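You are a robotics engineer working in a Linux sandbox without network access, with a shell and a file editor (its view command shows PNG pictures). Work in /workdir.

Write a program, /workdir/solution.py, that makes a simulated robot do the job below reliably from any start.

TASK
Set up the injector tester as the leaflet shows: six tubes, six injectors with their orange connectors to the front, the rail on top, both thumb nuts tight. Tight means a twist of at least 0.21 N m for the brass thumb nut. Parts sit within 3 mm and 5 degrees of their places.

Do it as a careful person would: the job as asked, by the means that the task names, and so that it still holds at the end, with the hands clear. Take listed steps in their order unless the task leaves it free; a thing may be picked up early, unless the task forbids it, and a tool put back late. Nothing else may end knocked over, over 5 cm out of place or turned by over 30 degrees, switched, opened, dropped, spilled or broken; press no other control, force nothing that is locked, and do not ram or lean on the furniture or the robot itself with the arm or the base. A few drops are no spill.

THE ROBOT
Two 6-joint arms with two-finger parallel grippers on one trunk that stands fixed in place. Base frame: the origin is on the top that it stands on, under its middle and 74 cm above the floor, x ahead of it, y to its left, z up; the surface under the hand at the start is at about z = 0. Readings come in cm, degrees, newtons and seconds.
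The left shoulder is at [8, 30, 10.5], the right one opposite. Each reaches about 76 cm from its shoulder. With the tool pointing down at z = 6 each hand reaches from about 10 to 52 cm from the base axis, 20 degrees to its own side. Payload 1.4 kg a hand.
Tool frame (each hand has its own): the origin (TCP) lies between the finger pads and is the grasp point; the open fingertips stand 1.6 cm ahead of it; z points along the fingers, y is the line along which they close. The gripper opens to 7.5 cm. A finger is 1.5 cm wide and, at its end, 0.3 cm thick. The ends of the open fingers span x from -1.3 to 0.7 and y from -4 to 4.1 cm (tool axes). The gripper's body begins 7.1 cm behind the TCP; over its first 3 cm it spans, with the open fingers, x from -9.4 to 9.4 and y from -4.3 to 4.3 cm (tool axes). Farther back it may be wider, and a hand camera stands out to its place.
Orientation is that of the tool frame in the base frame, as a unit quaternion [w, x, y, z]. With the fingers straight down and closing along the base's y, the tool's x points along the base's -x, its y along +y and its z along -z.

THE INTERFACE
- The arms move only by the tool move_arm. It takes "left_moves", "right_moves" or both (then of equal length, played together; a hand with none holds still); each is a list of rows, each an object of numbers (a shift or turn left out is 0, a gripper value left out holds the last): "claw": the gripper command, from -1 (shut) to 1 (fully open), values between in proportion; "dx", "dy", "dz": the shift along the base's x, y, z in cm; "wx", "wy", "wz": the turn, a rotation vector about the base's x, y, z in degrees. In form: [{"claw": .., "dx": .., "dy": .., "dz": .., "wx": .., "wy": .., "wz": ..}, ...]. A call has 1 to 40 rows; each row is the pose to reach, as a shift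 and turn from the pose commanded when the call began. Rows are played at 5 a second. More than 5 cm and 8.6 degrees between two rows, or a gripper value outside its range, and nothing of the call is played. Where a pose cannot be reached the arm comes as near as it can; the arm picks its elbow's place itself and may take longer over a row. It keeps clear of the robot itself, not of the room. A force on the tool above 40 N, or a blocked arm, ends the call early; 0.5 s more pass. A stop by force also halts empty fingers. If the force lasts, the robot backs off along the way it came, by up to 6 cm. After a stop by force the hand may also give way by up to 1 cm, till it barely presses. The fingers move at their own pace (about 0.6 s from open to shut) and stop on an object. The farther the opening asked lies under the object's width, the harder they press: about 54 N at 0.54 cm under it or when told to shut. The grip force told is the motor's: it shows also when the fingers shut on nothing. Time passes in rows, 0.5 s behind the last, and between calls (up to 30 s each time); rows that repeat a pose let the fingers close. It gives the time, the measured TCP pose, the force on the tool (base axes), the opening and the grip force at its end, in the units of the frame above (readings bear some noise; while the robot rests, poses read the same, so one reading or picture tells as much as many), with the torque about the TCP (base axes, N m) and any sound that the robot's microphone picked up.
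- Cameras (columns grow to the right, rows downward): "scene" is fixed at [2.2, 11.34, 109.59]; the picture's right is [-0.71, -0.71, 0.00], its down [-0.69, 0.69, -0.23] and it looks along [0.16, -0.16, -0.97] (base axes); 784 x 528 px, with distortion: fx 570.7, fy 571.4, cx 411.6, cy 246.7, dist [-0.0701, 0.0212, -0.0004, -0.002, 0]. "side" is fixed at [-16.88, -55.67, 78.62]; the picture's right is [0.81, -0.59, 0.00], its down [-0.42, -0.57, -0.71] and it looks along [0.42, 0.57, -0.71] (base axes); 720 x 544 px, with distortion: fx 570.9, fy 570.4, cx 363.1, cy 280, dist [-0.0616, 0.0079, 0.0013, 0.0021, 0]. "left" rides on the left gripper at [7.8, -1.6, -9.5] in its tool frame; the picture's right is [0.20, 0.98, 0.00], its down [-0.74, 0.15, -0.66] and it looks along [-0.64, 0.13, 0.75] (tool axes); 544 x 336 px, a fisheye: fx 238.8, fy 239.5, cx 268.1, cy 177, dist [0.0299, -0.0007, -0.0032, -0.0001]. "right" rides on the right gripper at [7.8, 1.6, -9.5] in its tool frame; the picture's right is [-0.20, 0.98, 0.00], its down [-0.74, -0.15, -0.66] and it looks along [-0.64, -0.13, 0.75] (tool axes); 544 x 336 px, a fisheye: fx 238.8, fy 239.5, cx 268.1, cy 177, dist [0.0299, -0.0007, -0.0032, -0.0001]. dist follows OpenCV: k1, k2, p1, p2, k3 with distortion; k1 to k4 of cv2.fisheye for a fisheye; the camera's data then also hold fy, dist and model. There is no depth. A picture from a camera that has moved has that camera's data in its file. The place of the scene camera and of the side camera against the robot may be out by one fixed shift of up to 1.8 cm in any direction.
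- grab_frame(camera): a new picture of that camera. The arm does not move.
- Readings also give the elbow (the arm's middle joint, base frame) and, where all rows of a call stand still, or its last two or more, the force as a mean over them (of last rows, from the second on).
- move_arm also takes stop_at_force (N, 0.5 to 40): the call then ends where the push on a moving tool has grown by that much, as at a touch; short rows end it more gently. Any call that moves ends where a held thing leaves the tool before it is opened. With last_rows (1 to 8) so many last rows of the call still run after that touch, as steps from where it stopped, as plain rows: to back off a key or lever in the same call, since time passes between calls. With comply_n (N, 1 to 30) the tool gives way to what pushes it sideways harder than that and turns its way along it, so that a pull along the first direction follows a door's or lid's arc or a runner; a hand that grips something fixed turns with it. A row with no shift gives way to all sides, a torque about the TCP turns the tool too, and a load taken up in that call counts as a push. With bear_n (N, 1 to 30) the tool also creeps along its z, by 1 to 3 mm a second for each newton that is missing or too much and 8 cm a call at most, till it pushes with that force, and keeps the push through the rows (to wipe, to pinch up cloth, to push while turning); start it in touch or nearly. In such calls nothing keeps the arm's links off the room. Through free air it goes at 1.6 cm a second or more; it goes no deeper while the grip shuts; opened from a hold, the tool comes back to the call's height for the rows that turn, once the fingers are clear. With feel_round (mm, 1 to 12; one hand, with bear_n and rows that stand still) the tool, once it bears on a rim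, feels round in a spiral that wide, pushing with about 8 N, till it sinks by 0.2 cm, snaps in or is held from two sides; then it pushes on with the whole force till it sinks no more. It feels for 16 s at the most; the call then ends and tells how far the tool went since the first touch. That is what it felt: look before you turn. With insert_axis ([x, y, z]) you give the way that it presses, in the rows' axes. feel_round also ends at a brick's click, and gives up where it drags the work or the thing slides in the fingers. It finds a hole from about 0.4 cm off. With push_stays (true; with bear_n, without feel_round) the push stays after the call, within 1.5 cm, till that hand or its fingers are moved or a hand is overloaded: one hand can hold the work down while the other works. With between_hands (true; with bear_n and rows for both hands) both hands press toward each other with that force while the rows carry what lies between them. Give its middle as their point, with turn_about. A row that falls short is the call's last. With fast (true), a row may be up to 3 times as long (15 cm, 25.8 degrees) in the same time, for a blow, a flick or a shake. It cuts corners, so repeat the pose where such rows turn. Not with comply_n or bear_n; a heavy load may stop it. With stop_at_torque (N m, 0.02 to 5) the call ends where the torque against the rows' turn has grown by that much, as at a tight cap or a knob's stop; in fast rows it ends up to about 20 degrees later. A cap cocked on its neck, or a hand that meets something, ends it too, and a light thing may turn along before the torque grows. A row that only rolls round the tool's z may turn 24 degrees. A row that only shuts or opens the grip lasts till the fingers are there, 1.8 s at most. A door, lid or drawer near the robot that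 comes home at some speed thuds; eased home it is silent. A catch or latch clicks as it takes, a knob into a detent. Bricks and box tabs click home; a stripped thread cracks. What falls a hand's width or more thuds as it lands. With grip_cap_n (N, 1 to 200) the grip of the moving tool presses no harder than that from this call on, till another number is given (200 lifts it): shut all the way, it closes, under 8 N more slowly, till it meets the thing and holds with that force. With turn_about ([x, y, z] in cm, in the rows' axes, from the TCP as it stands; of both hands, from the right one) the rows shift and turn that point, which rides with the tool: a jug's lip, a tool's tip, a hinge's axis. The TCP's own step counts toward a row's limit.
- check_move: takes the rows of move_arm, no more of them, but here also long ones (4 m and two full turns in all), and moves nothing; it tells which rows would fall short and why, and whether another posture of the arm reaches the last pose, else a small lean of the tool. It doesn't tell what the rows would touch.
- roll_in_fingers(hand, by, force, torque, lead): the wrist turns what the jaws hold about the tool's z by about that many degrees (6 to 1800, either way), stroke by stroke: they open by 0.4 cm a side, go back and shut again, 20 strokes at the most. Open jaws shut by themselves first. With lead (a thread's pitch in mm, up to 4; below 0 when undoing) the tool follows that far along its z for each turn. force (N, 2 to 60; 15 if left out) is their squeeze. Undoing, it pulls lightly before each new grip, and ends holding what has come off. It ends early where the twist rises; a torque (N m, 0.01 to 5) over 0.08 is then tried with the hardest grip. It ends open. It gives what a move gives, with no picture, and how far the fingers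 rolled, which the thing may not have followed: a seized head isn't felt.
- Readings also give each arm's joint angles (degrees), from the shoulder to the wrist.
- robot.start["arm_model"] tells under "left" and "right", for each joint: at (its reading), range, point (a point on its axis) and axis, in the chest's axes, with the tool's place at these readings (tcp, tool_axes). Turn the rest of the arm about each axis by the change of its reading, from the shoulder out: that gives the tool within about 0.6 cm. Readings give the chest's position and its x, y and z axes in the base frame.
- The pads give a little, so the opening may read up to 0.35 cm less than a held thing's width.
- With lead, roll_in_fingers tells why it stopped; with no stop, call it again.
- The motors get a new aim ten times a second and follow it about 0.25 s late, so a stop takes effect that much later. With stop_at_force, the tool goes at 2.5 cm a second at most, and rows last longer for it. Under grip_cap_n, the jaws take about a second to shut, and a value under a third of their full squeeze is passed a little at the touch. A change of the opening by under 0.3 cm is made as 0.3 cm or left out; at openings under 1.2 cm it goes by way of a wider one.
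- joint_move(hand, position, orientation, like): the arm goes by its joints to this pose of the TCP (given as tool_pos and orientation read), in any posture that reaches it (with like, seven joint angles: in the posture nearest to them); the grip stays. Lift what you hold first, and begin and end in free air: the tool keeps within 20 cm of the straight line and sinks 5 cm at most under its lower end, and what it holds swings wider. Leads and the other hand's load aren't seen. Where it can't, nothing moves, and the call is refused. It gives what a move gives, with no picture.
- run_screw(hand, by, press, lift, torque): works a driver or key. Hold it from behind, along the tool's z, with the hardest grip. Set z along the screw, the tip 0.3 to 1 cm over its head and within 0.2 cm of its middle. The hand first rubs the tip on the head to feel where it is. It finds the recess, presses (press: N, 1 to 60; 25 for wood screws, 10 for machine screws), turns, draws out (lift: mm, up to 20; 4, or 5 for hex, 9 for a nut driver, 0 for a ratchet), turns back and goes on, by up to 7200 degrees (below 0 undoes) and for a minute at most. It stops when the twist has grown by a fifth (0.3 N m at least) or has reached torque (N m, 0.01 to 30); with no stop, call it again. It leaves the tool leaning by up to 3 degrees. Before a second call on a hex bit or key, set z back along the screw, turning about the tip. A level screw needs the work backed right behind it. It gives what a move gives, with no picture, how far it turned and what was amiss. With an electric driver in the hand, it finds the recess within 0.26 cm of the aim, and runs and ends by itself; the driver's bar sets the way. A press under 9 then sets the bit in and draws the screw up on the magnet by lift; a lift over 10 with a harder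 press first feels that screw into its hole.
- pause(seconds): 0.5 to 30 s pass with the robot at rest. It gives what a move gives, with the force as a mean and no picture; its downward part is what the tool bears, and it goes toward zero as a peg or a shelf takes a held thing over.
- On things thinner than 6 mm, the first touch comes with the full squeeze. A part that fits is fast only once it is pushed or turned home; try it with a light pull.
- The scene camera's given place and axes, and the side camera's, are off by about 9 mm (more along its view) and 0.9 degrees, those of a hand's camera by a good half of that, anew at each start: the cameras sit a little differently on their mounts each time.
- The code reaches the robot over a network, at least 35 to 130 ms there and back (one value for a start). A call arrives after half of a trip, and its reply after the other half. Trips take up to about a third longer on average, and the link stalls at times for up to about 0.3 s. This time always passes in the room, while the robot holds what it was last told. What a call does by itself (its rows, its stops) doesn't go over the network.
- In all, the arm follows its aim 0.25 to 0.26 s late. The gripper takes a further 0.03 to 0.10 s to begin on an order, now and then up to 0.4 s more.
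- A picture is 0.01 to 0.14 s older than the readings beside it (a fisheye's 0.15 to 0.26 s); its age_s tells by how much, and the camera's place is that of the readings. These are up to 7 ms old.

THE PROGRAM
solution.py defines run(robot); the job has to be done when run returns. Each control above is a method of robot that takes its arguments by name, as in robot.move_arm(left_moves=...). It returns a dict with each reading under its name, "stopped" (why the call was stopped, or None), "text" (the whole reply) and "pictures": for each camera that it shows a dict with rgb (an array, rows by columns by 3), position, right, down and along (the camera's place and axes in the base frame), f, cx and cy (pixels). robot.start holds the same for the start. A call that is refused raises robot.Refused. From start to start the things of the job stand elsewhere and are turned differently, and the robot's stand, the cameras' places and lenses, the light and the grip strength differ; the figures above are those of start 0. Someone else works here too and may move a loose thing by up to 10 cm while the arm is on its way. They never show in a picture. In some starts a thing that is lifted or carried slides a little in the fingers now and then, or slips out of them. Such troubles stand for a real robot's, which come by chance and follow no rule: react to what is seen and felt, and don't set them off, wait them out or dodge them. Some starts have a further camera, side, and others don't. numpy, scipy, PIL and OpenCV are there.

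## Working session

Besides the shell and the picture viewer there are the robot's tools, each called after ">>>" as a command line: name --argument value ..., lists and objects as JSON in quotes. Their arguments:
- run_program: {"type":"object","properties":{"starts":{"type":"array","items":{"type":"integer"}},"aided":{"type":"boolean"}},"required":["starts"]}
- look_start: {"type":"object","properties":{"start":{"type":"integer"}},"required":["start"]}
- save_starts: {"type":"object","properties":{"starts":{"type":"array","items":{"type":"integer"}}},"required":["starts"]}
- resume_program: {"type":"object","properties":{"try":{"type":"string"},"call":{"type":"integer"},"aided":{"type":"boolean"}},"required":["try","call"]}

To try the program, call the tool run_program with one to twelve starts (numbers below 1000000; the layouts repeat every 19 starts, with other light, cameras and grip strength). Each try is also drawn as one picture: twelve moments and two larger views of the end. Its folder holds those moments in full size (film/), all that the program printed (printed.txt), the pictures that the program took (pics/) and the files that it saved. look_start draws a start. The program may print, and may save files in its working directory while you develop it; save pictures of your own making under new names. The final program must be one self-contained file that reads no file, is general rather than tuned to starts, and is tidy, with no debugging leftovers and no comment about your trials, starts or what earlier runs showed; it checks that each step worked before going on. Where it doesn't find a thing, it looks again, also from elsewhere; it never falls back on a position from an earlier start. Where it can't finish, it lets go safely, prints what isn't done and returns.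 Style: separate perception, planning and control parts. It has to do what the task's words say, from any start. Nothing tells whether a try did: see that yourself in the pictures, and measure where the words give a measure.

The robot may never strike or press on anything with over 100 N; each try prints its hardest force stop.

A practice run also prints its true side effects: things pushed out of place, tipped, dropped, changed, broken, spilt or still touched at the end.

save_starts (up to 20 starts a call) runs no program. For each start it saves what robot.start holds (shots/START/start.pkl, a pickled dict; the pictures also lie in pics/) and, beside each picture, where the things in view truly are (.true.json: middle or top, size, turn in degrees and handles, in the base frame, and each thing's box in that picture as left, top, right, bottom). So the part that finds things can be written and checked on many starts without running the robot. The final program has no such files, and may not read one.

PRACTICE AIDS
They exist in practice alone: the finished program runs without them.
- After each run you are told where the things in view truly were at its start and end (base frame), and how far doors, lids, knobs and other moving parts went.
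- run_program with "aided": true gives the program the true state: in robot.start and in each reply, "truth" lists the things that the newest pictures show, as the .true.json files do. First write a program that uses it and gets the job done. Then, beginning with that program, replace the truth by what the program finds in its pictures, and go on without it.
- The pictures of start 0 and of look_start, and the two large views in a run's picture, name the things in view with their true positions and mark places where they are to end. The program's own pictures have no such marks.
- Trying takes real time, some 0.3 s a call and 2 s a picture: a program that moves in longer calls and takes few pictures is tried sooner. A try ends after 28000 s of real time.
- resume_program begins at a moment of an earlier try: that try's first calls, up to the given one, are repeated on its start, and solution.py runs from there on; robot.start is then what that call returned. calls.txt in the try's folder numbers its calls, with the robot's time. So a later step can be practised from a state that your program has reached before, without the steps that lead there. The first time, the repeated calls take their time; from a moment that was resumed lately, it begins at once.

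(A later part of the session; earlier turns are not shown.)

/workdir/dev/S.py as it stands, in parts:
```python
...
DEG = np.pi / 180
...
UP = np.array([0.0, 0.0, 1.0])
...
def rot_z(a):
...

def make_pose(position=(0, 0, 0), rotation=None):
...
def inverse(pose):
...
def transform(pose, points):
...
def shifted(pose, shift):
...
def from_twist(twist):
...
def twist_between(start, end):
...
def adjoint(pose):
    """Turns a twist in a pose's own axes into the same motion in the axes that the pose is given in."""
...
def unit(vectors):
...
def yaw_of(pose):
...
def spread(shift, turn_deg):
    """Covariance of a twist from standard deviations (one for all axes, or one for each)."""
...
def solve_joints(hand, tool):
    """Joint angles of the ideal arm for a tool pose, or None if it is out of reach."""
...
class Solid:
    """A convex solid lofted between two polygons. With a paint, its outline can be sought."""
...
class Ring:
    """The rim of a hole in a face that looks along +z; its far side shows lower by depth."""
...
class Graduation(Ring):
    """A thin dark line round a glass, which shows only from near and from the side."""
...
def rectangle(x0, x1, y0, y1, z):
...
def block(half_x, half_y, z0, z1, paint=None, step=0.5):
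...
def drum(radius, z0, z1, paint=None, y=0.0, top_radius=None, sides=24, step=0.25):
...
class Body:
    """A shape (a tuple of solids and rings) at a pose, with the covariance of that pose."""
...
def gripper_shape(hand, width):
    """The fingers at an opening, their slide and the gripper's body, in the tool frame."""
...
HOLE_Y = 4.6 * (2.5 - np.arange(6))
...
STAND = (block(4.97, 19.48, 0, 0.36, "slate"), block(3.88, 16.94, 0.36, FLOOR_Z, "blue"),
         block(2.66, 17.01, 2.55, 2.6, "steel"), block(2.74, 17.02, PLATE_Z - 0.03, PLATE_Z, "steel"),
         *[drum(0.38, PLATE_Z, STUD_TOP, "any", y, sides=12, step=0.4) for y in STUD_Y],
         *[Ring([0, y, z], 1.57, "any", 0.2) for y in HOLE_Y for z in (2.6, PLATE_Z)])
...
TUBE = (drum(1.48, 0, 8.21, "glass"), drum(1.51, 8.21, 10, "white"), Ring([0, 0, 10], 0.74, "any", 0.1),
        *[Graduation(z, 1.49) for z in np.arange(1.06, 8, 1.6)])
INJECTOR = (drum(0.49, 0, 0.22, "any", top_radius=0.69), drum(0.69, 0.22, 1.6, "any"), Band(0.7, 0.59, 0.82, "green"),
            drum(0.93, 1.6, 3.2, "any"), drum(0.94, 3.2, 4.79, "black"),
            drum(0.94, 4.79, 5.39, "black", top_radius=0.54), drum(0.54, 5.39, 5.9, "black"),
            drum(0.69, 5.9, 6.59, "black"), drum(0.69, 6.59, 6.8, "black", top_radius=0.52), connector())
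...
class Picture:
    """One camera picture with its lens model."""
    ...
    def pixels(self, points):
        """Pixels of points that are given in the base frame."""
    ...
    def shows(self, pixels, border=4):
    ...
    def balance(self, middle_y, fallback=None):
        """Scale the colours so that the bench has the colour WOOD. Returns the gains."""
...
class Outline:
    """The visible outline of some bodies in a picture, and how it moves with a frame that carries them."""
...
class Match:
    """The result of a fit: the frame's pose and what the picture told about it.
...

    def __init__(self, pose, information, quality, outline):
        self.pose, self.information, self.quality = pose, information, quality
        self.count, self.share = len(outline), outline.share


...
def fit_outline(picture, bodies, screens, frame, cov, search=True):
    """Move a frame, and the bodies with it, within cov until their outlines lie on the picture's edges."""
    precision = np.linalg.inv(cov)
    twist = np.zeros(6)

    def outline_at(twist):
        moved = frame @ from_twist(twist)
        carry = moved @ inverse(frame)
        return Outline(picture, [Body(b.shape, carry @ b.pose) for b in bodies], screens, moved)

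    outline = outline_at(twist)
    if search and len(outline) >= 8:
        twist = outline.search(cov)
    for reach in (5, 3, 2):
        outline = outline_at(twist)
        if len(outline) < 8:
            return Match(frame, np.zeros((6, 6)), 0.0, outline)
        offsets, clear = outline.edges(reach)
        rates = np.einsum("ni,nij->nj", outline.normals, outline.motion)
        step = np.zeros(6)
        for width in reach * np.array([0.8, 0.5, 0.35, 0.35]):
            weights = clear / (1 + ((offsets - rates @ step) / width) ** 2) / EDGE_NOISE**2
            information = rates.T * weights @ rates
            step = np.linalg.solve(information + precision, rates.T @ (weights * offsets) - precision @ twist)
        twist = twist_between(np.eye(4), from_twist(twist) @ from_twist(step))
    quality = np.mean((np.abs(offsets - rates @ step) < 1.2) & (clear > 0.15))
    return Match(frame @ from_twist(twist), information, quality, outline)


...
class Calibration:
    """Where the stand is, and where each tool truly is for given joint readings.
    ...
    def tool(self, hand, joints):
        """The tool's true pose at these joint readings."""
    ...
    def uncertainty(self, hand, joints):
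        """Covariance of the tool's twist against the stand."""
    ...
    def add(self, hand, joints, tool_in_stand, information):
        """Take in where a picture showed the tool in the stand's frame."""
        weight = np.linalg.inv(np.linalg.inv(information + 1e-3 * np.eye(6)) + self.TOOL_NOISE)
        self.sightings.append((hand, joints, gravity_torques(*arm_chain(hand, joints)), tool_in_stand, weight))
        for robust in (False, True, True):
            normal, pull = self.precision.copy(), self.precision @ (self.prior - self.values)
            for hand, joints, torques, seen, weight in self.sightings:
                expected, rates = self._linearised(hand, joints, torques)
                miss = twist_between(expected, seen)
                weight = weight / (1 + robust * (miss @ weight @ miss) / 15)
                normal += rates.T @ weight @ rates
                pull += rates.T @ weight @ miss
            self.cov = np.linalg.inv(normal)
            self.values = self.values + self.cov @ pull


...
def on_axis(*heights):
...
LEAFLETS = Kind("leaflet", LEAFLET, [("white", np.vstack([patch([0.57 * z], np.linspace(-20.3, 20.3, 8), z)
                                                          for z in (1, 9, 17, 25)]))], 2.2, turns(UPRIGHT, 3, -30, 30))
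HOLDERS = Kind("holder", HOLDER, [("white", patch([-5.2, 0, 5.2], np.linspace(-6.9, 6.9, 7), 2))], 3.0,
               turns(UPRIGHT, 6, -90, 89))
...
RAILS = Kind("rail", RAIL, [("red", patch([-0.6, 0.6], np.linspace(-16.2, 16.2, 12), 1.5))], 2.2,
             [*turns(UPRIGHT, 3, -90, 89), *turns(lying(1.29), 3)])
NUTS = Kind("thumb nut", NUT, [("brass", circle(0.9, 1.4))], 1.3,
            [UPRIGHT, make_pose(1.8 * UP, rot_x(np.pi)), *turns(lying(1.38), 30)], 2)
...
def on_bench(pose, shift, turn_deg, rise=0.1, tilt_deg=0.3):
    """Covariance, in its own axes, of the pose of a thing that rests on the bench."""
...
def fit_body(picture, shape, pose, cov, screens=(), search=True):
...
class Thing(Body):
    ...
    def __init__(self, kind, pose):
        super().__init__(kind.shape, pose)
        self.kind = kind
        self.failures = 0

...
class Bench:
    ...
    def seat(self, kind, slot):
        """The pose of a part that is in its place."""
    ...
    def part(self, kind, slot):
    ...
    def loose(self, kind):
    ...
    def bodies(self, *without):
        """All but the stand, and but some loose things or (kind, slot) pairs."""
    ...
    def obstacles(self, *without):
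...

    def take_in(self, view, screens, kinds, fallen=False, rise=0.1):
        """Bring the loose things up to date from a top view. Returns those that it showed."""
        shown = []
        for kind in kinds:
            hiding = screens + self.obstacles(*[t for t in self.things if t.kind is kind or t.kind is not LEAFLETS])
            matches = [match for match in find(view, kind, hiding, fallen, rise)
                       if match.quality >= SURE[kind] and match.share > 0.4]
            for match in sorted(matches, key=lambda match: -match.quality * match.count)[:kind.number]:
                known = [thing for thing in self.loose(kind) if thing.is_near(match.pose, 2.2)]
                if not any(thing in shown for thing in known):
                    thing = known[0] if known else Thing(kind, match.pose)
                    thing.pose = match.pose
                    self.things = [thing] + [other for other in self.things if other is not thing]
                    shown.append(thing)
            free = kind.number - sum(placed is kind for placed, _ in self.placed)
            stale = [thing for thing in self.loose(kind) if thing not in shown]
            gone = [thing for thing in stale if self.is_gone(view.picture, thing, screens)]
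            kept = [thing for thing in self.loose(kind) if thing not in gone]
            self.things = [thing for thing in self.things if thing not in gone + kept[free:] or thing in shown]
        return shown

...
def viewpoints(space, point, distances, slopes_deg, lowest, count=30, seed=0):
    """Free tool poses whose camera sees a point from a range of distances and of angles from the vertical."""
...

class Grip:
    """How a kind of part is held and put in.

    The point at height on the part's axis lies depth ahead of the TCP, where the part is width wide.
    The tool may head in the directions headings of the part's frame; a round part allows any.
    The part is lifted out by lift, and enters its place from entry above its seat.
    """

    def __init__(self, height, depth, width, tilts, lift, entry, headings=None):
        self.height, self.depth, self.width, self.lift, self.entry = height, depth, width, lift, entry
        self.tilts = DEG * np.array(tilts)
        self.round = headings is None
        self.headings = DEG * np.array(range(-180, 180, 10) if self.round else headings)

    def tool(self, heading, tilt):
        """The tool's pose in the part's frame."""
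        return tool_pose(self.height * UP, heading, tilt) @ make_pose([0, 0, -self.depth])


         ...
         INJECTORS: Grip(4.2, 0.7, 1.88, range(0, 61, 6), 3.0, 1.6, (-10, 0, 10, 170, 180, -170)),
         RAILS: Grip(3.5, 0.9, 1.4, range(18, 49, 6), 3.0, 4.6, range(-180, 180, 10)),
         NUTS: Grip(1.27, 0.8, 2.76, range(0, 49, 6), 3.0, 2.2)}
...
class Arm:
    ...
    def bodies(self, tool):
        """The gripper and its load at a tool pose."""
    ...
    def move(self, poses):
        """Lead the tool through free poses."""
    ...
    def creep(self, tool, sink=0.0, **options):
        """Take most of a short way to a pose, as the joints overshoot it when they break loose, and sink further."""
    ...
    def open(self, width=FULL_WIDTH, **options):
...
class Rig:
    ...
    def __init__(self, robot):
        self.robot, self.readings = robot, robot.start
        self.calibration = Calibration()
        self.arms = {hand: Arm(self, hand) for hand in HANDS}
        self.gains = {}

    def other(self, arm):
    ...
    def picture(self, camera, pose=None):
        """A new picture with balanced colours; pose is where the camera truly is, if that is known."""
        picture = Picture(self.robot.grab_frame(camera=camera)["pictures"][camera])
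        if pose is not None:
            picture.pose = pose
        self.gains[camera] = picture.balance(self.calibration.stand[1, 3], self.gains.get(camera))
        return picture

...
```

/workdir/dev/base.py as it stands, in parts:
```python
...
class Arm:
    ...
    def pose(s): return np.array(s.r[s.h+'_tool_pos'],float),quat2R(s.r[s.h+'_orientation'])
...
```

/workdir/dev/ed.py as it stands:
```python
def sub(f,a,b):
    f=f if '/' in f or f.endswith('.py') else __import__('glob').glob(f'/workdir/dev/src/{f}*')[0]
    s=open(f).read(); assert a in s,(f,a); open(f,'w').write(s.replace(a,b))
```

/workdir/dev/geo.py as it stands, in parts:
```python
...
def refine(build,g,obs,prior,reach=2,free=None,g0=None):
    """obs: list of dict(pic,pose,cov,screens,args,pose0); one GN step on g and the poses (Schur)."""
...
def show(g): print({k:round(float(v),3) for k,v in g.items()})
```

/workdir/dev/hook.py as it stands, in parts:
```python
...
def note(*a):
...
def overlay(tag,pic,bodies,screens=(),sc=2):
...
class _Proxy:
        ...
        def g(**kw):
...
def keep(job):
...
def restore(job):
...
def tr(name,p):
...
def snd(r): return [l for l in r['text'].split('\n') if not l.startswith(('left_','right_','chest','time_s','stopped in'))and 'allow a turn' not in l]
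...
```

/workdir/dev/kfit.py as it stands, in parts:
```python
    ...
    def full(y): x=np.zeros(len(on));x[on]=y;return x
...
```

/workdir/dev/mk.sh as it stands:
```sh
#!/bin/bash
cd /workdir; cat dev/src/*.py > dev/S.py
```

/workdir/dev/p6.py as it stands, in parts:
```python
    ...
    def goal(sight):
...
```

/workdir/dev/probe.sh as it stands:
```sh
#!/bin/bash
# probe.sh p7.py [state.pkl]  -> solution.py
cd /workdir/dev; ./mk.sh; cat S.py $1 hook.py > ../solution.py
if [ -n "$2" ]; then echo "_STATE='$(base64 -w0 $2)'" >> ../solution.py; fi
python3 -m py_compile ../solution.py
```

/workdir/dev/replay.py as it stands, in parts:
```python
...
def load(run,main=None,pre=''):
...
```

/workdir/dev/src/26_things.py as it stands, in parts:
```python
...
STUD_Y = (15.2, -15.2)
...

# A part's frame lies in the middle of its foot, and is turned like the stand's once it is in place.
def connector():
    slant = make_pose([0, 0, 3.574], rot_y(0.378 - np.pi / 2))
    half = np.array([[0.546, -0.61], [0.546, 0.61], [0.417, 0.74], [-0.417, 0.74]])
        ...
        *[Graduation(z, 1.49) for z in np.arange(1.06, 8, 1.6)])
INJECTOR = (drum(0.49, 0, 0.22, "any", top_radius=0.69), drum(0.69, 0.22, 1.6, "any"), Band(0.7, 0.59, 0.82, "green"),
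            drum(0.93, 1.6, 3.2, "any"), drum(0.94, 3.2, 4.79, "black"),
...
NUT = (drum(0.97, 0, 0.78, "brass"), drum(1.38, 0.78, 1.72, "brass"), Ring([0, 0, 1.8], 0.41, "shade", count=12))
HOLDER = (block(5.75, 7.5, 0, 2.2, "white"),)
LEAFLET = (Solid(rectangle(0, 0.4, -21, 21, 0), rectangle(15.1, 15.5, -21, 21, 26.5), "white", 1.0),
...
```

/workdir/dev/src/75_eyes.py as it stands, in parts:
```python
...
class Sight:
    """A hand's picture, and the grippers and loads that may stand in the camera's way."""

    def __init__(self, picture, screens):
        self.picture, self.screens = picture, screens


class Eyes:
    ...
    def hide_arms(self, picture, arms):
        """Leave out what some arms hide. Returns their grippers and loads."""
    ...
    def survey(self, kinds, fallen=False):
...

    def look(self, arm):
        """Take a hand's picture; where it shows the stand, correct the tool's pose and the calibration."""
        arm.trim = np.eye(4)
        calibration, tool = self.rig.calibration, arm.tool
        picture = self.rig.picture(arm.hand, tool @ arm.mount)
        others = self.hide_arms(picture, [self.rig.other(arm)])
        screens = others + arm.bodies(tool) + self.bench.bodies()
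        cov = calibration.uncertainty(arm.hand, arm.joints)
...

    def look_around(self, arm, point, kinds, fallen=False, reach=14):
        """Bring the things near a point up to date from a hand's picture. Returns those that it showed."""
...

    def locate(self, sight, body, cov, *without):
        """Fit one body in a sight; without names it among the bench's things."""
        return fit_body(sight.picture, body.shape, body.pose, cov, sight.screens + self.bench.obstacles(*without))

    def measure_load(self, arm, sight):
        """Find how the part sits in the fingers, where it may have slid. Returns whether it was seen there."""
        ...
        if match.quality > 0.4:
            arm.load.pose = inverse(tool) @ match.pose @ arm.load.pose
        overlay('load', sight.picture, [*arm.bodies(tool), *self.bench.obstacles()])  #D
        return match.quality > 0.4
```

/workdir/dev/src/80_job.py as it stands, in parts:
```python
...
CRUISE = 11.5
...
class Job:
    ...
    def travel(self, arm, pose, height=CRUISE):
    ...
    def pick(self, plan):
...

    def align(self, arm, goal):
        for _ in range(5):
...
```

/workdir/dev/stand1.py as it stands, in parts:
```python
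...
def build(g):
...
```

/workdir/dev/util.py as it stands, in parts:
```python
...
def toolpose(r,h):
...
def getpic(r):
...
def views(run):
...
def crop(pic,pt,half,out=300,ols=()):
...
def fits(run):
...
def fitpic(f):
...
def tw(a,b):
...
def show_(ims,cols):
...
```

View /workdir/v/a.png

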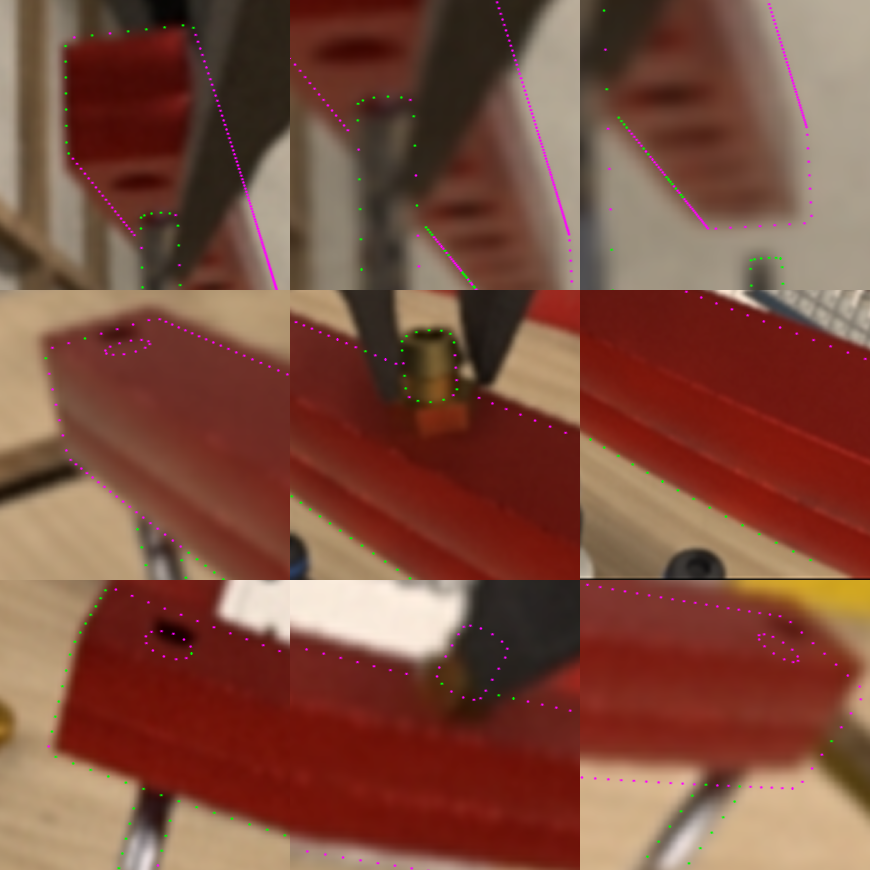

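```bash
cd /workdir/dev && python3 - <<'E'
import json,collections
S=collections.defaultdict(set)
for s in range(19):
    for t in json.load(open(f'../shots/{s}/pics/000_scene.true.json'))['things']: S[t['name']].add((tuple(t['size']),tuple(t['foot_top_z']),t['centre'][2]))
for k,v in S.items(): print(k,list(v)[:4])
E
cat > st3.py <<'E'
from geo import *
import re
def moved(shape,d):
    import copy;out=[]
    for s in shape:
        s=copy.copy(s);s.points=s.points+d
        if isinstance(s,Solid): s.corners=s.corners+d;s.centre=s.centre+d;s.offsets=s.offsets+s.normals@d
        out.append(s)
    return out
def tube(g): return (drum(g['rb'],0,g['zc'],'glass'),drum(g['rc'],g['zc'],10,'white'),Ring([0,0,g['zh']],g['rh'],'any',g['dh']),*[Graduation(g['g0']+k*g['g1'],g['rb']+.01) for k in range(5)])
def stand(g,tubes=(),injs=()):
    S=[block(g['bx'],g['by'],g['b0'],g['b1'],'slate'),block(g['lx'],g['ly'],g['b1'],g['l1'],'blue'),block(g['px'],g['py'],g['p0'],g['p1'],'steel'),block(g['qx'],g['qy'],g['q0'],g['q1'],'steel'),
     *[drum(g['sr'],g['q1'],g['s1'],'any',y*g['sy'],sides=12,step=.4) for y in (1,-1)],*[Ring([0,y,g[z]],g['hr'],'any',g['hd']) for y in HOLE_Y for z in ('hp','hq')]]
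    T=tube(g)
    for i in tubes: S+=moved(T,np.array([0,HOLE_Y[i],2.]))
    for i in injs: S+=moved(INJECTOR,np.array([0,HOLE_Y[i],10.4]))
    return tuple(S)
g0=dict(bx=4.97,by=19.48,b0=0.05,b1=.41,lx=3.88,ly=16.94,l1=2.,px=2.66,py=17.01,p0=2.55,p1=2.7,qx=2.74,qy=17.02,q0=6.6,q1=6.75,sr=.39,s1=20.55,sy=15.2,hr=1.57,hd=.2,hp=2.65,hq=6.7,rb=1.48,zc=8.21,rc=1.51,zh=9.95,rh=.74,dh=.1,g0=1.06,g1=1.6)
def gather():
  obs=[]
  for run in ('008_start10','008_start12'):
    L=pickle.load(open(f'../runs/{run}/log.pkl','rb'));st=pickle.load(open(f'../runs/{run}/state.pkl','rb'));cal=Calibration();cal.__dict__=st['cal'];tubes=[];injs=[];gain={};last=None;cur=None
    for l in open(f'../runs/{run}/notes.txt'):
        w=l.split()
        if w[1]=='==': cur=w[3],int(w[4])
        if w[1]=='look': last=int(w[0][1:-1]),w[2]
        if w[1]=='placed': (tubes if cur[0]=='tube' else injs).append(cur[1])
        if injs and '12' in run: break
        if (w[1]=='look' and not cur) or (w[1]=='placed' and last[0]==int(w[0][1:-1])):
            c,h=last;r=next(L[k][2] for k in range(c,0,-1) if L[k][0]=='move_arm');p=getpic(L[c][2]);tool=cal.tool(h,solve_joints(h,toolpose(r,h)));p.pose=tool@st['mounts'][h];gain[h]=p.balance(0,gain.get(h))
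            obs.append(dict(pic=p,pose=cal.stand,pose0=cal.stand,cov=adjoint(inverse(cal.stand)@tool)@spread(.3,.7)@adjoint(inverse(cal.stand)@tool).T,screens=[Body(gripper_shape(h,round(r[h+'_gripper_width'],1)),tool)],args=(tuple(sorted(tubes)),tuple(injs))))
  return obs
if __name__=='__main__':
  obs=[o for o in gather() if len(o['args'][0])+len(o['args'][1]) in (0,2,3,4,5,6,8,10,12)];print(len(obs));g=dict(g0)
  for it in range(6): g=refine(stand,g,obs,{'*':.1},3 if it<2 else 2,g0=g0)
  show(g);pickle.dump(g,open('st3.pkl','wb'));print(np.array([tw(o['pose0'],o['pose']) for o in obs]).mean(0))
  o1=min([o for o in obs if len(o['args'][0]) in(2,3)],key=lambda o:np.linalg.norm(o['pic'].pose[:3,3]-transform(o['pose'],[-8,13,4])));o2=min([o for o in obs if not o['args'][0]],key=lambda o:np.linalg.norm(o['pic'].pose[:3,3]-transform(o['pose'],[-12,-16,4])))
  show_([crop(o['pic'],transform(o['pose'],[0,y,5]),8,560,[Outline(o['pic'],[Body(stand(g,*o['args']),o['pose'])],o['screens'],o['pose'])]) for o,y in ((o1,12),(o2,-12))],2)
E
time python3 st3.py
```

```text
measuring tube [((3.0, 3.0, 10.0), (0.0, 10.0), 5.0)]
fuel injector [((1.9, 3.4, 6.8), (0.6, 7.4), 4.0)]
red fuel rail [((33.6, 2.6, 4.1), (0.0, 4.1), 2.1)]
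brass thumb nut [((2.8, 2.8, 1.9), (0.0, 1.9), 1.0)]
injector holder [((15.0, 11.5, 2.2), (0.0, 2.2), 1.1)]
leaflet [((42.0, 19.3, 26.5), (0.0, 26.5), 13.3)]
37
med 0.605 25252; med 0.3 25448; med 0.248 24987; med 0.236 24970; med 0.231 24973; med 0.229 24980; {'bx': 4.992, 'by': 19.483, 'b0': 0.068, 'b1': 0.37, 'lx': 3.833, 'ly': 16.93, 'l1': 1.993, 'px': 2.68, 'py': 17.009, 'p0': 2.604, 'p1': 2.686, 'qx': 2.691, 'qy': 16.979, 'q0': 6.619, 'q1': 6.73, 'sr': 0.376, 's1': 20.508, 'sy': 15.194, 'hr': 1.583, 'hd': 0.187, 'hp': 2.648, 'hq': 6.671, 'rb': 1.482, 'zc': 8.194, 'rc': 1.497, 'zh': 9.964, 'rh': 0.725, 'dh': 0.057, 'g0': 1.202, 'g1': 1.564}
[-0.029  0.01   0.001 -0.018  0.366 -0.021]
real	0m27.959s
user	0m29.562s
sys	0m0.424s
```

View /workdir/v/a.png

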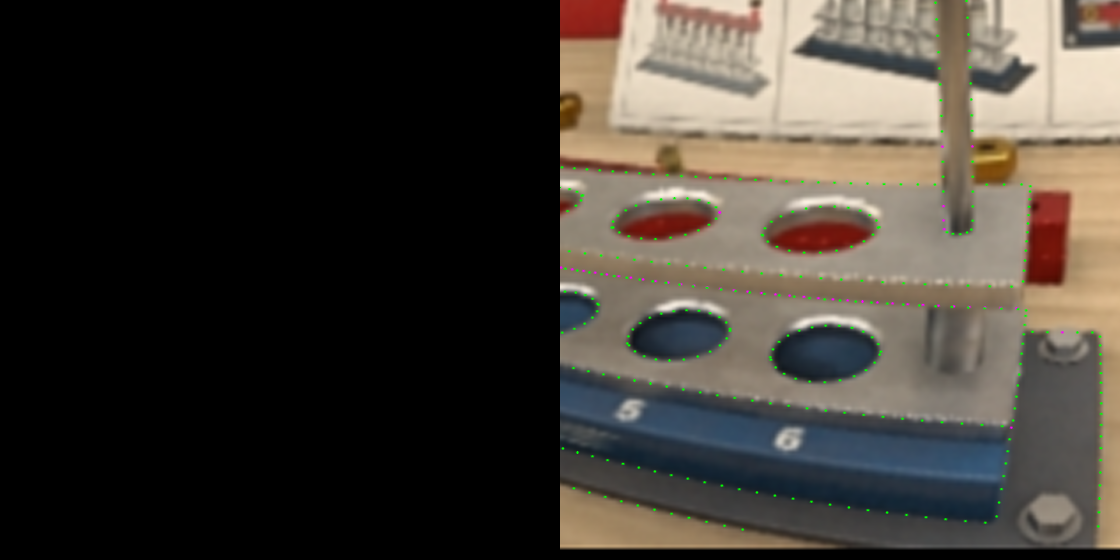

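```bash
cd /workdir/dev && cat > st4.py <<'E'
from st3 import *
def blk(x0,x1,y,z0,z1,p): return Solid(rectangle(-x0,x1,-y,y,z0),rectangle(-x0,x1,-y,y,z1),p,.5)
def stand(g,tubes=(),injs=()):
    S=[blk(g['bx'],g['bX'],g['by'],g['b0'],g['b1'],'slate'),blk(g['lx'],g['lX'],g['ly'],g['l0'],g['l1'],'blue'),blk(g['px'],g['pX'],g['py'],g['p1']-.03,g['p1'],'steel'),blk(g['qx'],g['qX'],g['qy'],g['q1']-.03,g['q1'],'steel'),
     *moved([drum(g['sr'],g['q1'],g['s1'],'any',y*g['sy'],sides=12,step=.4) for y in (1,-1)],np.array([g['sx'],0,0])),*moved([Ring([0,y,g[z]],g['hr'],'any',g['hd']) for y in HOLE_Y for z in ('hp','hq')],np.array([g['hx'],0,0]))]
    T=tube(g)
    for i in tubes: S+=moved(T,np.array([0,HOLE_Y[i],2.]))
    for i in injs: S+=moved(INJECTOR,np.array([0,HOLE_Y[i],10.4]))
    return tuple(S)
g0=pickle.load(open('st3.pkl','rb'));del g0['p0'],g0['q0'];g0.update(bX=5.,lX=3.85,l0=.4,pX=2.7,qX=2.7,sx=0.,hx=0.)
obs=[o for o in gather() if len(o['args'][0])+len(o['args'][1]) in (0,2,3,4,5,6,8,10,12)]
for v in views('006_start1')+views('006_start7'):
    if 'h' in v:
        A=adjoint(inverse(v['stand'])@v['tool']);o=dict(pic=v['pic'],pose=v['stand'],pose0=v['stand'],cov=A@spread(.3,.7)@A.T,screens=[Body(gripper_shape(v['h'],7.5),v['tool'])],args=((),()))
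        m=fit_body(o['pic'],STAND,o['pose'],o['cov']*.1,o['screens'],False)
        if m.count>450 and m.quality>.65: obs.append(o)
L,F=fits('011_start10')
for f in F:
    if f['name']=='STAND' and f['call'] in (16,18,19,31):
        p,B,Sc=fitpic(f);A=adjoint(inverse(B[0].pose)@f['frame']);obs.append(dict(pic=p,pose=B[0].pose,pose0=B[0].pose,cov=A@spread(.3,.7)@A.T,screens=[s for s in Sc if s.shape not in (TUBE,INJECTOR)],args=(tuple(range(6)),)*2))
print(len(obs));g=dict(g0)
for it in range(14): g=refine(stand,g,obs,{'*':.1},3 if it<3 else 2,g0=g0)
show(g);pickle.dump(g,open('st4.pkl','wb'));D=np.array([tw(o['pose0'],o['pose']) for o in obs]);e=np.array([not o['args'][0] for o in obs]);print(D[e].mean(0),D[e].std(0),D[~e].mean(0),D[~e].std(0),D[-4:],sep='\n')
E
time python3 st4.py
```

```text
86
med 0.646 55906; med 0.307 56641; med 0.264 56480; med 0.246 55345; med 0.238 55291; med 0.236 55298; med 0.235 55268; med 0.234 55269; med 0.234 55275; med 0.233 55232; med 0.233 55257; med 0.232 55267; med 0.233 55280; med 0.233 55259; {'bx': 5.031, 'by': 19.5, 'b0': 0.095, 'b1': 0.372, 'lx': 3.912, 'ly': 16.933, 'l1': 1.977, 'px': 2.719, 'py': 17.022, 'p1': 2.667, 'qx': 2.727, 'qy': 17.003, 'q1': 6.702, 'sr': 0.375, 's1': 20.412, 'sy': 15.199, 'hr': 1.564, 'hd': 0.183, 'hp': 2.656, 'hq': 6.683, 'rb': 1.49, 'zc': 8.193, 'rc': 1.5, 'zh': 9.965, 'rh': 0.723, 'dh': 0.054, 'g0': 1.226, 'g1': 1.559, 'bX': 4.923, 'lX': 3.882, 'l0': 0.431, 'pX': 2.665, 'qX': 2.695, 'sx': 0.003, 'hx': -0.031}
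[ 0.002 -0.008 -0.031  0.017  0.151  0.02 ]
[0.101 0.092 0.099 0.233 0.181 0.164]
[ 0.007  0.02  -0.009 -0.067  0.235 -0.051]
[0.066 0.118 0.056 0.269 0.215 0.14 ]
[[-0.079 -0.275 -0.176  0.063  0.728  0.177]
 [-0.122  0.282 -0.01   0.157  0.676  0.038]
 [ 0.038  0.099  0.03   0.38   0.096 -0.168]
 [-0.022  0.157  0.011  0.374  0.18  -0.24 ]]
real	1m48.301s
user	2m5.873s
sys	0m0.738s
```

```bash
cd /workdir/dev && python3 - <<'E'
from ed import sub
s=open('src/26_things.py').read()
a=s.index('FLOOR_Z');b=s.index("\n\n# A part's frame")
s=s[:a]+'''FLOOR_Z = 2.0
PLATE_Z = 6.7
STUD_TOP = 20.5

STAND = (block(4.99, 19.5, 0.05, 0.37, "slate"), block(3.89, 16.93, 0.41, 1.98, "blue"),
         block(2.7, 17.02, 2.63, 2.66, "steel"), block(2.71, 17.0, PLATE_Z - 0.03, PLATE_Z, "steel"),
         *[drum(0.38, PLATE_Z, STUD_TOP, "any", y, sides=12, step=0.25) for y in STUD_Y],
         *[Ring([0, y, z], 1.57, "any", 0.18) for y in HOLE_Y for z in (2.63, 6.66)])
'''+s[b:]
a=s.index('TUBE = ');b=s.index('INJECTOR = ')
s=s[:a]+'''TUBE = (drum(1.49, 0, 8.2, "glass"), drum(1.5, 8.2, 10, "white"), Ring([0, 0, 9.96], 0.725, "any", 0.06),
        *[Graduation(z, 1.5) for z in np.arange(1.22, 8, 1.56)])
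'''+s[b:]
open('src/26_things.py','w').write(s)
sub('57','10.35','10.4')
E
./mk.sh; cat > rail2.py <<'E'
from geo import *
import sys
def rail(g):
    h,c,z=g['hx'],g['c'],g['z1'];sec=np.array([(-h,c),(-h+c,0),(h-c,0),(h,c),(h,z-c),(h-c,z),(-h+c,z),(-h,z-c)])
    return (Solid(*[np.c_[sec[:,0],np.full(8,y),sec[:,1]] for y in (-g['hy'],g['hy'])],'red',.35),drum(g['r1'],z,g['z2'],'brass',sides=6),drum(g['r2'],g['z2'],g['z3'],'brass',sides=12),drum(g['r3'],g['z3'],g['z4'],'brass',top_radius=g['r4'],sides=12),*[Ring([0,s*g['yh'],g['zh']],g['rh'],'shade',count=16) for s in (1,-1)])
def nut(g): return (drum(g['r0'],0,g['z0'],'brass'),drum(g['r1'],g['z0'],g['z1'],'brass'),drum(g['r1'],g['z1'],g['z2'],'brass',top_radius=g['r2']),Ring([0,0,g['zh']],g['rh'],'shade',count=16))
K=dict(rail=('red fuel rail',rail,dict(hx=1.3,c=.05,hy=16.8,z1=2.6,r1=.8,z2=3.1,r2=.45,z3=3.5,r3=.5,z4=4.1,r4=.4,yh=15.2,zh=2.6,rh=.46),('hx','yh','z4')),
 nut=('brass thumb nut',nut,dict(r0=.95,z0=.8,r1=1.39,z1=1.8,z2=1.9,r2=1.28,zh=1.9,rh=.42),('r1','z2')))
kind=sys.argv[1];name,build,g0,fixed=K[kind];g=dict(g0);obs=[]
for v in views('006_start1')+views('006_start7'):
    if 'h' not in v: continue
    p=v['pic']
    for i,t in enumerate(v['truth']):
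        if t['name']!=name: continue
        c=np.array(t['centre']);pose=make_pose([c[0],c[1],0],rot_z((t['yaw']+90)*DEG))
        if (v['tag']!=name) if kind=='rail' else (np.linalg.norm(c-p.pose[:3,3])>22 or not p.shows(p.pixels(c),15)): continue
        scr=[Body(gripper_shape(v['h'],7.5),v['tool'])];m=fit_body(p,build(g),pose,on_bench(pose,.8,1.5),scr)
        if m.quality>.45: obs.append(dict(pic=p,pose=m.pose,pose0=make_pose([*m.pose[:2,3],0],rot_z(yaw_of(m.pose))),screens=scr,cov=on_bench(pose,.5,1,.25,.4)))
if kind=='rail':
  L,F=fits('011_start10');last=0
  for f in F:
    if f['name']=='RAIL' and f['call'] in (5,9,12,19,20,31,32) and f['call']!=last:
        p,B,Sc=fitpic(f);P=f['result']@inverse(f['frame'])@B[0].pose;last=f['call'];m=fit_body(p,build(g),P,spread(.4,1),Sc);obs.append(dict(pic=p,pose=m.pose,pose0=P,screens=Sc,cov=spread(.6,1)))
for it in range(12): g=refine(build,g,obs,{'*':.1,'c':.03},3 if it<5 else 2,g0=g0,free=[k for k in g if k not in fixed])
print();show(g);print(len(obs),np.array([tw(o['pose0'],o['pose'])[2] for o in obs]))
if kind=='rail':
  print(np.array([tw(o['pose0'],o['pose']) for o in obs[-4:]]))
  show_([crop(o['pic'],transform(o['pose'],q),h,280,[Outline(o['pic'],[Body(build(g),o['pose'])],o['screens'],o['pose'])]) for o in (obs[0],obs[-6],obs[-2],obs[-1]) for q,h in (([0,15.2,1.5],2.6),([0,0,2.5],2.2))],4)
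else: show_([crop(o['pic'],transform(o['pose'],UP),2,200,[Outline(o['pic'],[Body(build(g),o['pose'])],o['screens'],o['pose'])]) for o in obs[:20:2]],5)
E
python3 rail2.py nut; cp ../v/a.png ../v/b.png; python3 rail2.py rail
```

```text
med 0.37 1860; med 0.239 1857; med 0.231 1862; med 0.227 1860; med 0.231 1860; med 0.227 1854; med 0.221 1854; med 0.23 1804; med 0.229 1806; med 0.223 1805; med 0.231 1806; med 0.221 1806; 
{'r0': 0.892, 'z0': 0.877, 'r1': 1.39, 'z1': 1.751, 'z2': 1.9, 'r2': 1.221, 'zh': 1.873, 'rh': 0.404}
29 [-0.085 -0.071 -0.005  0.003  0.006 -0.021  0.013 -0.015 -0.161 -0.201 -0.2   -0.14  -0.121 -0.048  0.021 -0.01  -0.197 -0.277 -0.3   -0.246 -0.161 -0.179 -0.161 -0.071
 -0.099 -0.08   0.055 -0.049  0.019]
med 0.178 4319; med 0.153 4370; med 0.155 4468; med 0.161 4535; med 0.163 4532; med 0.157 4380; med 0.143 4373; med 0.14 4361; med 0.139 4361; med 0.141 4355; med 0.136 4314; med 0.14 4352; 
{'hx': 1.3, 'c': 0.063, 'hy': 16.736, 'z1': 2.562, 'r1': 0.712, 'z2': 3.112, 'r2': 0.544, 'z3': 3.579, 'r3': 0.593, 'z4': 4.1, 'r4': 0.251, 'yh': 15.2, 'zh': 2.528, 'rh': 0.416}
31 [-0.164 -0.174  0.061 -0.164  0.02  -0.091 -0.194 -0.032 -0.17  -0.144 -0.065 -0.126 -0.064 -0.076 -0.198 -0.221 -0.259 -0.224 -0.259 -0.303 -0.312 -0.167 -0.103  0.01
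 -0.203 -0.248 -0.224 -0.244 -0.28  -0.244 -0.232]
[[ 0.143  0.325 -0.244  0.014 -0.24   0.034]
 [ 0.32   0.096 -0.28  -0.175  0.367 -0.221]
 [ 0.141  0.339 -0.244 -0.024 -0.146 -0.017]
 [ 0.217  0.086 -0.232 -0.084  0.389 -0.057]]
```

View /workdir/v/a.png

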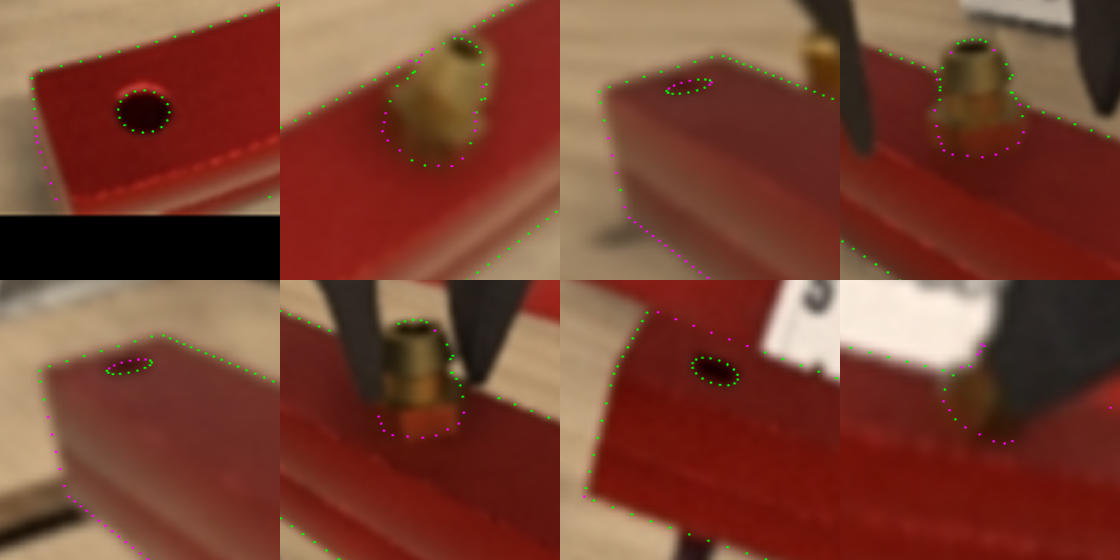

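```bash
cd /workdir/dev && python3 - <<'E'
from ed import sub
s=open('src/26_things.py').read()
a=s.index('RAIL = ');b=s.index("HOLDER = ")
s=s[:a]+'''RAIL = (block(1.27, 16.74, 0.03, 2.54, "red", 0.35), drum(0.7, 2.54, 3.1), drum(0.55, 3.1, 3.6, "brass", sides=12),
        drum(0.57, 3.6, 4.1, "brass", top_radius=0.3, sides=12),
        *[Ring([0, y, 2.54], 0.42, "shade", count=16) for y in STUD_Y])
NUT = (drum(0.89, 0, 0.88, "brass"), drum(1.39, 0.88, 1.75, "brass"), drum(1.39, 1.75, 1.9, "brass", top_radius=1.22),
       Ring([0, 0, 1.87], 0.4, "shade", count=12))
'''+s[b:]
open('src/26_things.py','w').write(s)
sub('57','''    def take_in(''','''    def landmarks(self):
        """The stand and the parts that it holds in known poses, and the keys of these parts."""
        keys = [key for key in self.placed if key[0] is not NUTS]
        parts = [Body(kind.shape, self.seat(kind, slot) @ make_pose(rotation=rot_z(yaw_of(self.placed[kind, slot]))))
                 for kind, slot in keys]
        return [self.stand] + parts, keys

    def take_in(''')
sub('50','''        self.sightings.append(''','''        self.sightings = [old for old in self.sightings if old[0] != hand or np.abs(old[1] - joints).max() > 4 * DEG]
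        self.sightings.append(''')
s=open('src/75_eyes.py').read()
a=s.index('    def look(self');b=s.index('    def look_around')
s=s[:a]+'''    def look(self, arm, strained=False):
        """Take a hand's picture, and trim the tool's pose where it shows the stand.

        The calibration learns from it too, unless the arm is strained by a touch or by the rail's weight.
        """
        arm.trim = np.eye(4)
        calibration, tool = self.rig.calibration, arm.tool
        strained = strained or (arm.load is not None and arm.load.kind is RAILS)
        picture = self.rig.picture(arm.hand, tool @ arm.mount)
        others = self.hide_arms(picture, [self.rig.other(arm)])
        landmarks, keys = self.bench.landmarks()
        screens = others + arm.bodies(tool) + self.bench.bodies(*keys)
        cov = calibration.uncertainty(arm.hand, arm.joints) + strained * spread(0.12, 0.4)
        for scale in (1, 4):
            match = fit_outline(picture, landmarks, screens, tool, scale * cov)
            if match.count < 80:
                break
            note('look', arm.hand, match.count, match.quality, tw(tool, tool @ inverse(match.pose) @ tool))  #D
            if match.quality > 0.5:
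                in_stand = inverse(calibration.stand) @ tool @ inverse(match.pose) @ tool
                if not strained:
                    calibration.add(arm.hand, arm.joints, in_stand, match.information)
                arm.trim = inverse(arm.tool) @ calibration.stand @ in_stand
                cov = match.cov
                break
        picture.pose = arm.tool @ arm.mount
        return Sight(picture, others + arm.bodies(arm.tool), arm.tool, cov)

'''+s[b:]
s=s.replace('''    """A hand's picture, and the grippers and loads that may stand in the camera's way."""

    def __init__(self, picture, screens):
        self.picture, self.screens = picture, screens
''','''    """A hand's picture, the grippers and loads that may stand in its way, and the tool's pose with its covariance."""

    def __init__(self, picture, screens, tool, cov):
        self.picture, self.screens, self.tool, self.cov = picture, screens, tool, cov

    def doubt(self, pose):
        """Covariance that the camera's uncertain place adds to what the picture tells about a pose."""
        carry = adjoint(inverse(pose) @ self.tool)
        return carry @ self.cov @ carry.T
''')
s=s.replace('''        return fit_body(sight.picture, body.shape, body.pose, cov, sight.screens + self.bench.obstacles(*without))''','''        return fit_body(sight.picture, body.shape, body.pose, cov + sight.doubt(body.pose),
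                        sight.screens + self.bench.obstacles(*without))''')
s=s.replace('''            arm.load.pose = inverse(tool) @ match.pose @ arm.load.pose
''','''            arm.load.pose, arm.load.cov = inverse(tool) @ match.pose @ arm.load.pose, match.cov
''')
s=s.rstrip()+'''

    def watch_load(self, arm, sight):
        """After measure_load, trim the tool's pose by where the other hand's camera sees the part."""
        view = self.look(self.rig.other(arm))
        own = sight.cov + arm.load.cov + spread(0.04, 0.1)
        both = own + view.doubt(arm.tool)
        match = fit_outline(view.picture, arm.bodies(arm.tool)[1:],
                            [body for body in view.screens if body.shape is not arm.load.shape] + self.bench.obstacles(),
                            arm.tool, both)
        note('watch', match.quality, match.count, tw(arm.tool, match.pose), np.sqrt(np.diag(own))[:3], np.sqrt(np.diag(both))[:3])  #D
        if match.quality > 0.5:
            arm.trim = arm.trim @ from_twist(own @ np.linalg.solve(both, twist_between(arm.tool, match.pose)))
        overlay('watch', view.picture, [*arm.bodies(arm.tool), *self.bench.obstacles()])  #D


'''
open('src/75_eyes.py','w').write(s)
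sub('40','''    def __init__(self, pose, information, quality, outline):
        self.pose, self.information, self.quality = pose, information, quality
''','''    def __init__(self, pose, precision, information, quality, outline):
        self.pose, self.information, self.quality = pose, information, quality
        self.cov = np.linalg.inv(precision + information)
''')
sub('40','Match(frame, np.zeros','Match(frame, precision, np.zeros')
sub('40','from_twist(twist), information, quality','from_twist(twist), precision, information, quality')
sub('57','super().__init__(kind.shape, pose)','super().__init__(kind.shape, pose, spread(0.1, 1))')
sub('62','''class Grip:''','''def view_merit(picture, part, screens, other_eye):
    """How well a picture from a planned place would show a part, beside one that is taken from other_eye."""
    eye = picture.pose[:3, 3]
    across = np.cross(unit(part.position - eye), unit(part.position - other_eye))[2]
    below = picture.shows(picture.pixels(part.position - on_axis(3, 6, 9, 12, 15)))
    return (Outline(picture, [part], screens, part.pose).share ** 2 * abs(across) * below.mean()
            / np.linalg.norm(part.surface - eye, axis=1).max())


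class Grip:''')
sub('70','''        self.gains = {}
''','''        self.gains, self.latest = {}, {}
''')
sub('70','''        picture = Picture(self.robot.grab_frame(camera=camera)["pictures"][camera])
''','''        self.latest[camera] = self.robot.grab_frame(camera=camera)["pictures"][camera]
        picture = Picture(self.latest[camera])
''')
s=open('src/80_job.py').read()
a=s.index('    def align(')
s=s[:a]+'''    def post_watcher(self, arm):
        """Bring the other hand's camera to where it sees the part in this hand from another side."""
        watcher, (gripper, part) = self.rig.other(arm), arm.bodies(arm.tool)
        space = self.rig.space(watcher, self.bench.obstacles())
        picture = self.rig.picture(watcher.hand)

        def merit(tool):
            picture.pose, picture.open[:] = tool @ watcher.mount, 1
            self.eyes.hide_arms(picture, [arm])
            return view_merit(picture, part, [gripper, *watcher.bodies(tool)], (arm.tool @ arm.mount)[:3, 3])

        poses = viewpoints(space, part.position, (17, 40), (45, 90), 6, 60)
        for pose in sorted(poses, key=merit, reverse=True)[:3]:
            way = space.way(watcher.tool, pose, CRUISE)
            if way:
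                note('watcher', merit(pose), transform(inverse(part.pose), (pose @ watcher.mount)[:3, 3]))  #D
                watcher.move(way)
                return True
        return False

    def align(self, arm, goal, watched):
        for _ in range(6):
            sight = self.eyes.look(arm)
            self.eyes.measure_load(arm, sight)
            if watched:
                self.eyes.watch_load(arm, sight)
            target = goal(sight)
            miss = twist_between(arm.tool @ arm.load.pose, target)
            note('align', tw(target, arm.tool @ arm.load.pose), tr(arm.load.kind.name, arm.tool[:3, 3]))  #D
            if np.linalg.norm(miss[:2]) < 0.06 and np.linalg.norm(miss[3:]) < (0.25 if arm.load.kind is RAILS else 1) * DEG:
                break
            arm.creep(target @ inverse(arm.load.pose))
        return target


'''
open('src/80_job.py','w').write(s)
sub('70','''        self.gains, self.latest = {}, {}
''','''        self.gains = {}
''')
sub('70','''        self.latest[camera] = self.robot.grab_frame(camera=camera)["pictures"][camera]
        picture = Picture(self.latest[camera])
''','''        picture = Picture(self.robot.grab_frame(camera=camera)["pictures"][camera])
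''')
sub('62','Grip(3.5, 0.9, 1.4, range(18, 49, 6), 3.0, 4.6,','Grip(3.6, 0.9, 1.4, range(18, 55, 6), 3.0, 4.8,')
E
cat > p7.py <<'E'
def run(robot):
    job=Job(robot);restore(job);b=job.bench;E=job.eyes
    E.survey((LEAFLETS,HOLDERS,RAILS,NUTS))
    plan=job.plan(b.loose(RAILS),b.seat(RAILS,0));arm=job.rig.arms[plan.hand];oth=job.rig.other(arm)
    job.pick(plan);keep(job)
    job.travel(arm,shifted(plan.goal,6*UP)@inverse(arm.load.pose))
    oth.open();w=job.post_watcher(arm)
    gs=inverse(b.stand.pose)@plan.goal
    t=job.align(arm,lambda s:shifted(b.stand.pose@gs,5.4*UP),w);keep(job)
    def st(tag): note(tag,tw(b.stand.pose@gs,arm.tool@arm.load.pose),arm.force,snd(job.rig.readings))
    def look():
        s=E.look(arm);E.measure_load(arm,s);E.watch_load(arm,s);st('SEEN');note(tr('rail',arm.tool[:3,3]))
    lag=0
    for k in range(20):
        z=arm.tool[2,3];T=t@inverse(arm.load.pose)
        arm.creep(shifted(T,(z-T[2,3])*UP),.4);lag=max(0,lag+.3-(z-arm.tool[2,3]));st(f'down {lag:.2f}')
        if k%4==3: look()
        if lag>.6: break
    look();keep(job)
E
./probe.sh p7.py ../runs/008_start10/state.pkl
```

```text
(no output)
```

>>> resume_program --try "008_start10" --call 390 --aided true

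```text
start 10: the program ran to its end; ended at 863 s after 60 calls; force stops 0; side effects: test rail is still touched; picture: runs/012_start10/film.png
truly, at the start (base frame, cm): measuring tube middle [20.9, 16.3, 5.0], turned -99.0 degrees; fuel injector middle [22.6, -36.0, 4.0], turned -76.0 degrees; measuring tube middle [25.8, 25.0, 5.0], turned 85.0 degrees; fuel injector middle [23.8, -40.9, 4.0], turned -76.0 degrees; measuring tube middle [28.1, 31.9, 5.0], turned -77.0 degrees; fuel injector middle [25.0, -45.7, 4.0], turned -76.0 degrees; measuring tube middle [31.8, 20.2, 5.0], turned -107.0 degrees; fuel injector middle [28.9, -34.4, 4.0], turned -76.0 degrees; measuring tube middle [47.7, 25.7, 5.0], turned -88.0 degrees; fuel injector middle [30.1, -39.3, 4.0], turned -76.0 degrees; measuring tube middle [34.0, 33.7, 5.0], turned -64.0 degrees; fuel injector middle [31.3, -44.1, 4.0], turned -76.0 degrees; red fuel rail middle [48.7, 2.5, 2.1], turned -101.0 degrees; brass thumb nut middle [57.3, 19.7, 1.0], turned -58.0 degrees; brass thumb nut middle [50.1, -30.8, 1.0], turned -91.0 degrees; injector holder middle [27.5, -40.0, 1.1], turned -76.0 degrees
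truly, at the end (base frame, cm): measuring tube middle [31.5, -16.5, 7.0], turned -79.0 degrees; fuel injector middle [30.8, 6.5, 13.8], turned -89.0 degrees; measuring tube middle [31.5, 6.5, 7.0], turned 104.0 degrees; fuel injector middle [30.8, 1.9, 13.8], turned -90.0 degrees; measuring tube middle [31.5, -11.9, 7.0], turned -138.0 degrees; fuel injector middle [30.8, -2.7, 13.8], turned -90.0 degrees; measuring tube middle [31.5, -7.3, 7.0], turned -107.0 degrees; fuel injector middle [30.8, -7.3, 13.8], turned -89.0 degrees; measuring tube middle [31.5, 1.9, 7.0], turned -99.0 degrees; fuel injector middle [30.8, -11.9, 13.8], turned -90.0 degrees; measuring tube middle [31.5, -2.7, 7.0], turned -74.0 degrees; fuel injector middle [30.7, -16.5, 13.8], turned -91.0 degrees; red fuel rail middle [31.5, -5.0, 18.1], turned -90.0 degrees; brass thumb nut middle [57.3, 19.7, 1.0], turned -58.0 degrees; brass thumb nut middle [50.1, -30.8, 1.0], turned -91.0 degrees; leaflet middle [67.7, -10.5, 13.3], turned -91.0 degrees
[60] calls 60 real 116.34 in calls 95.80
```

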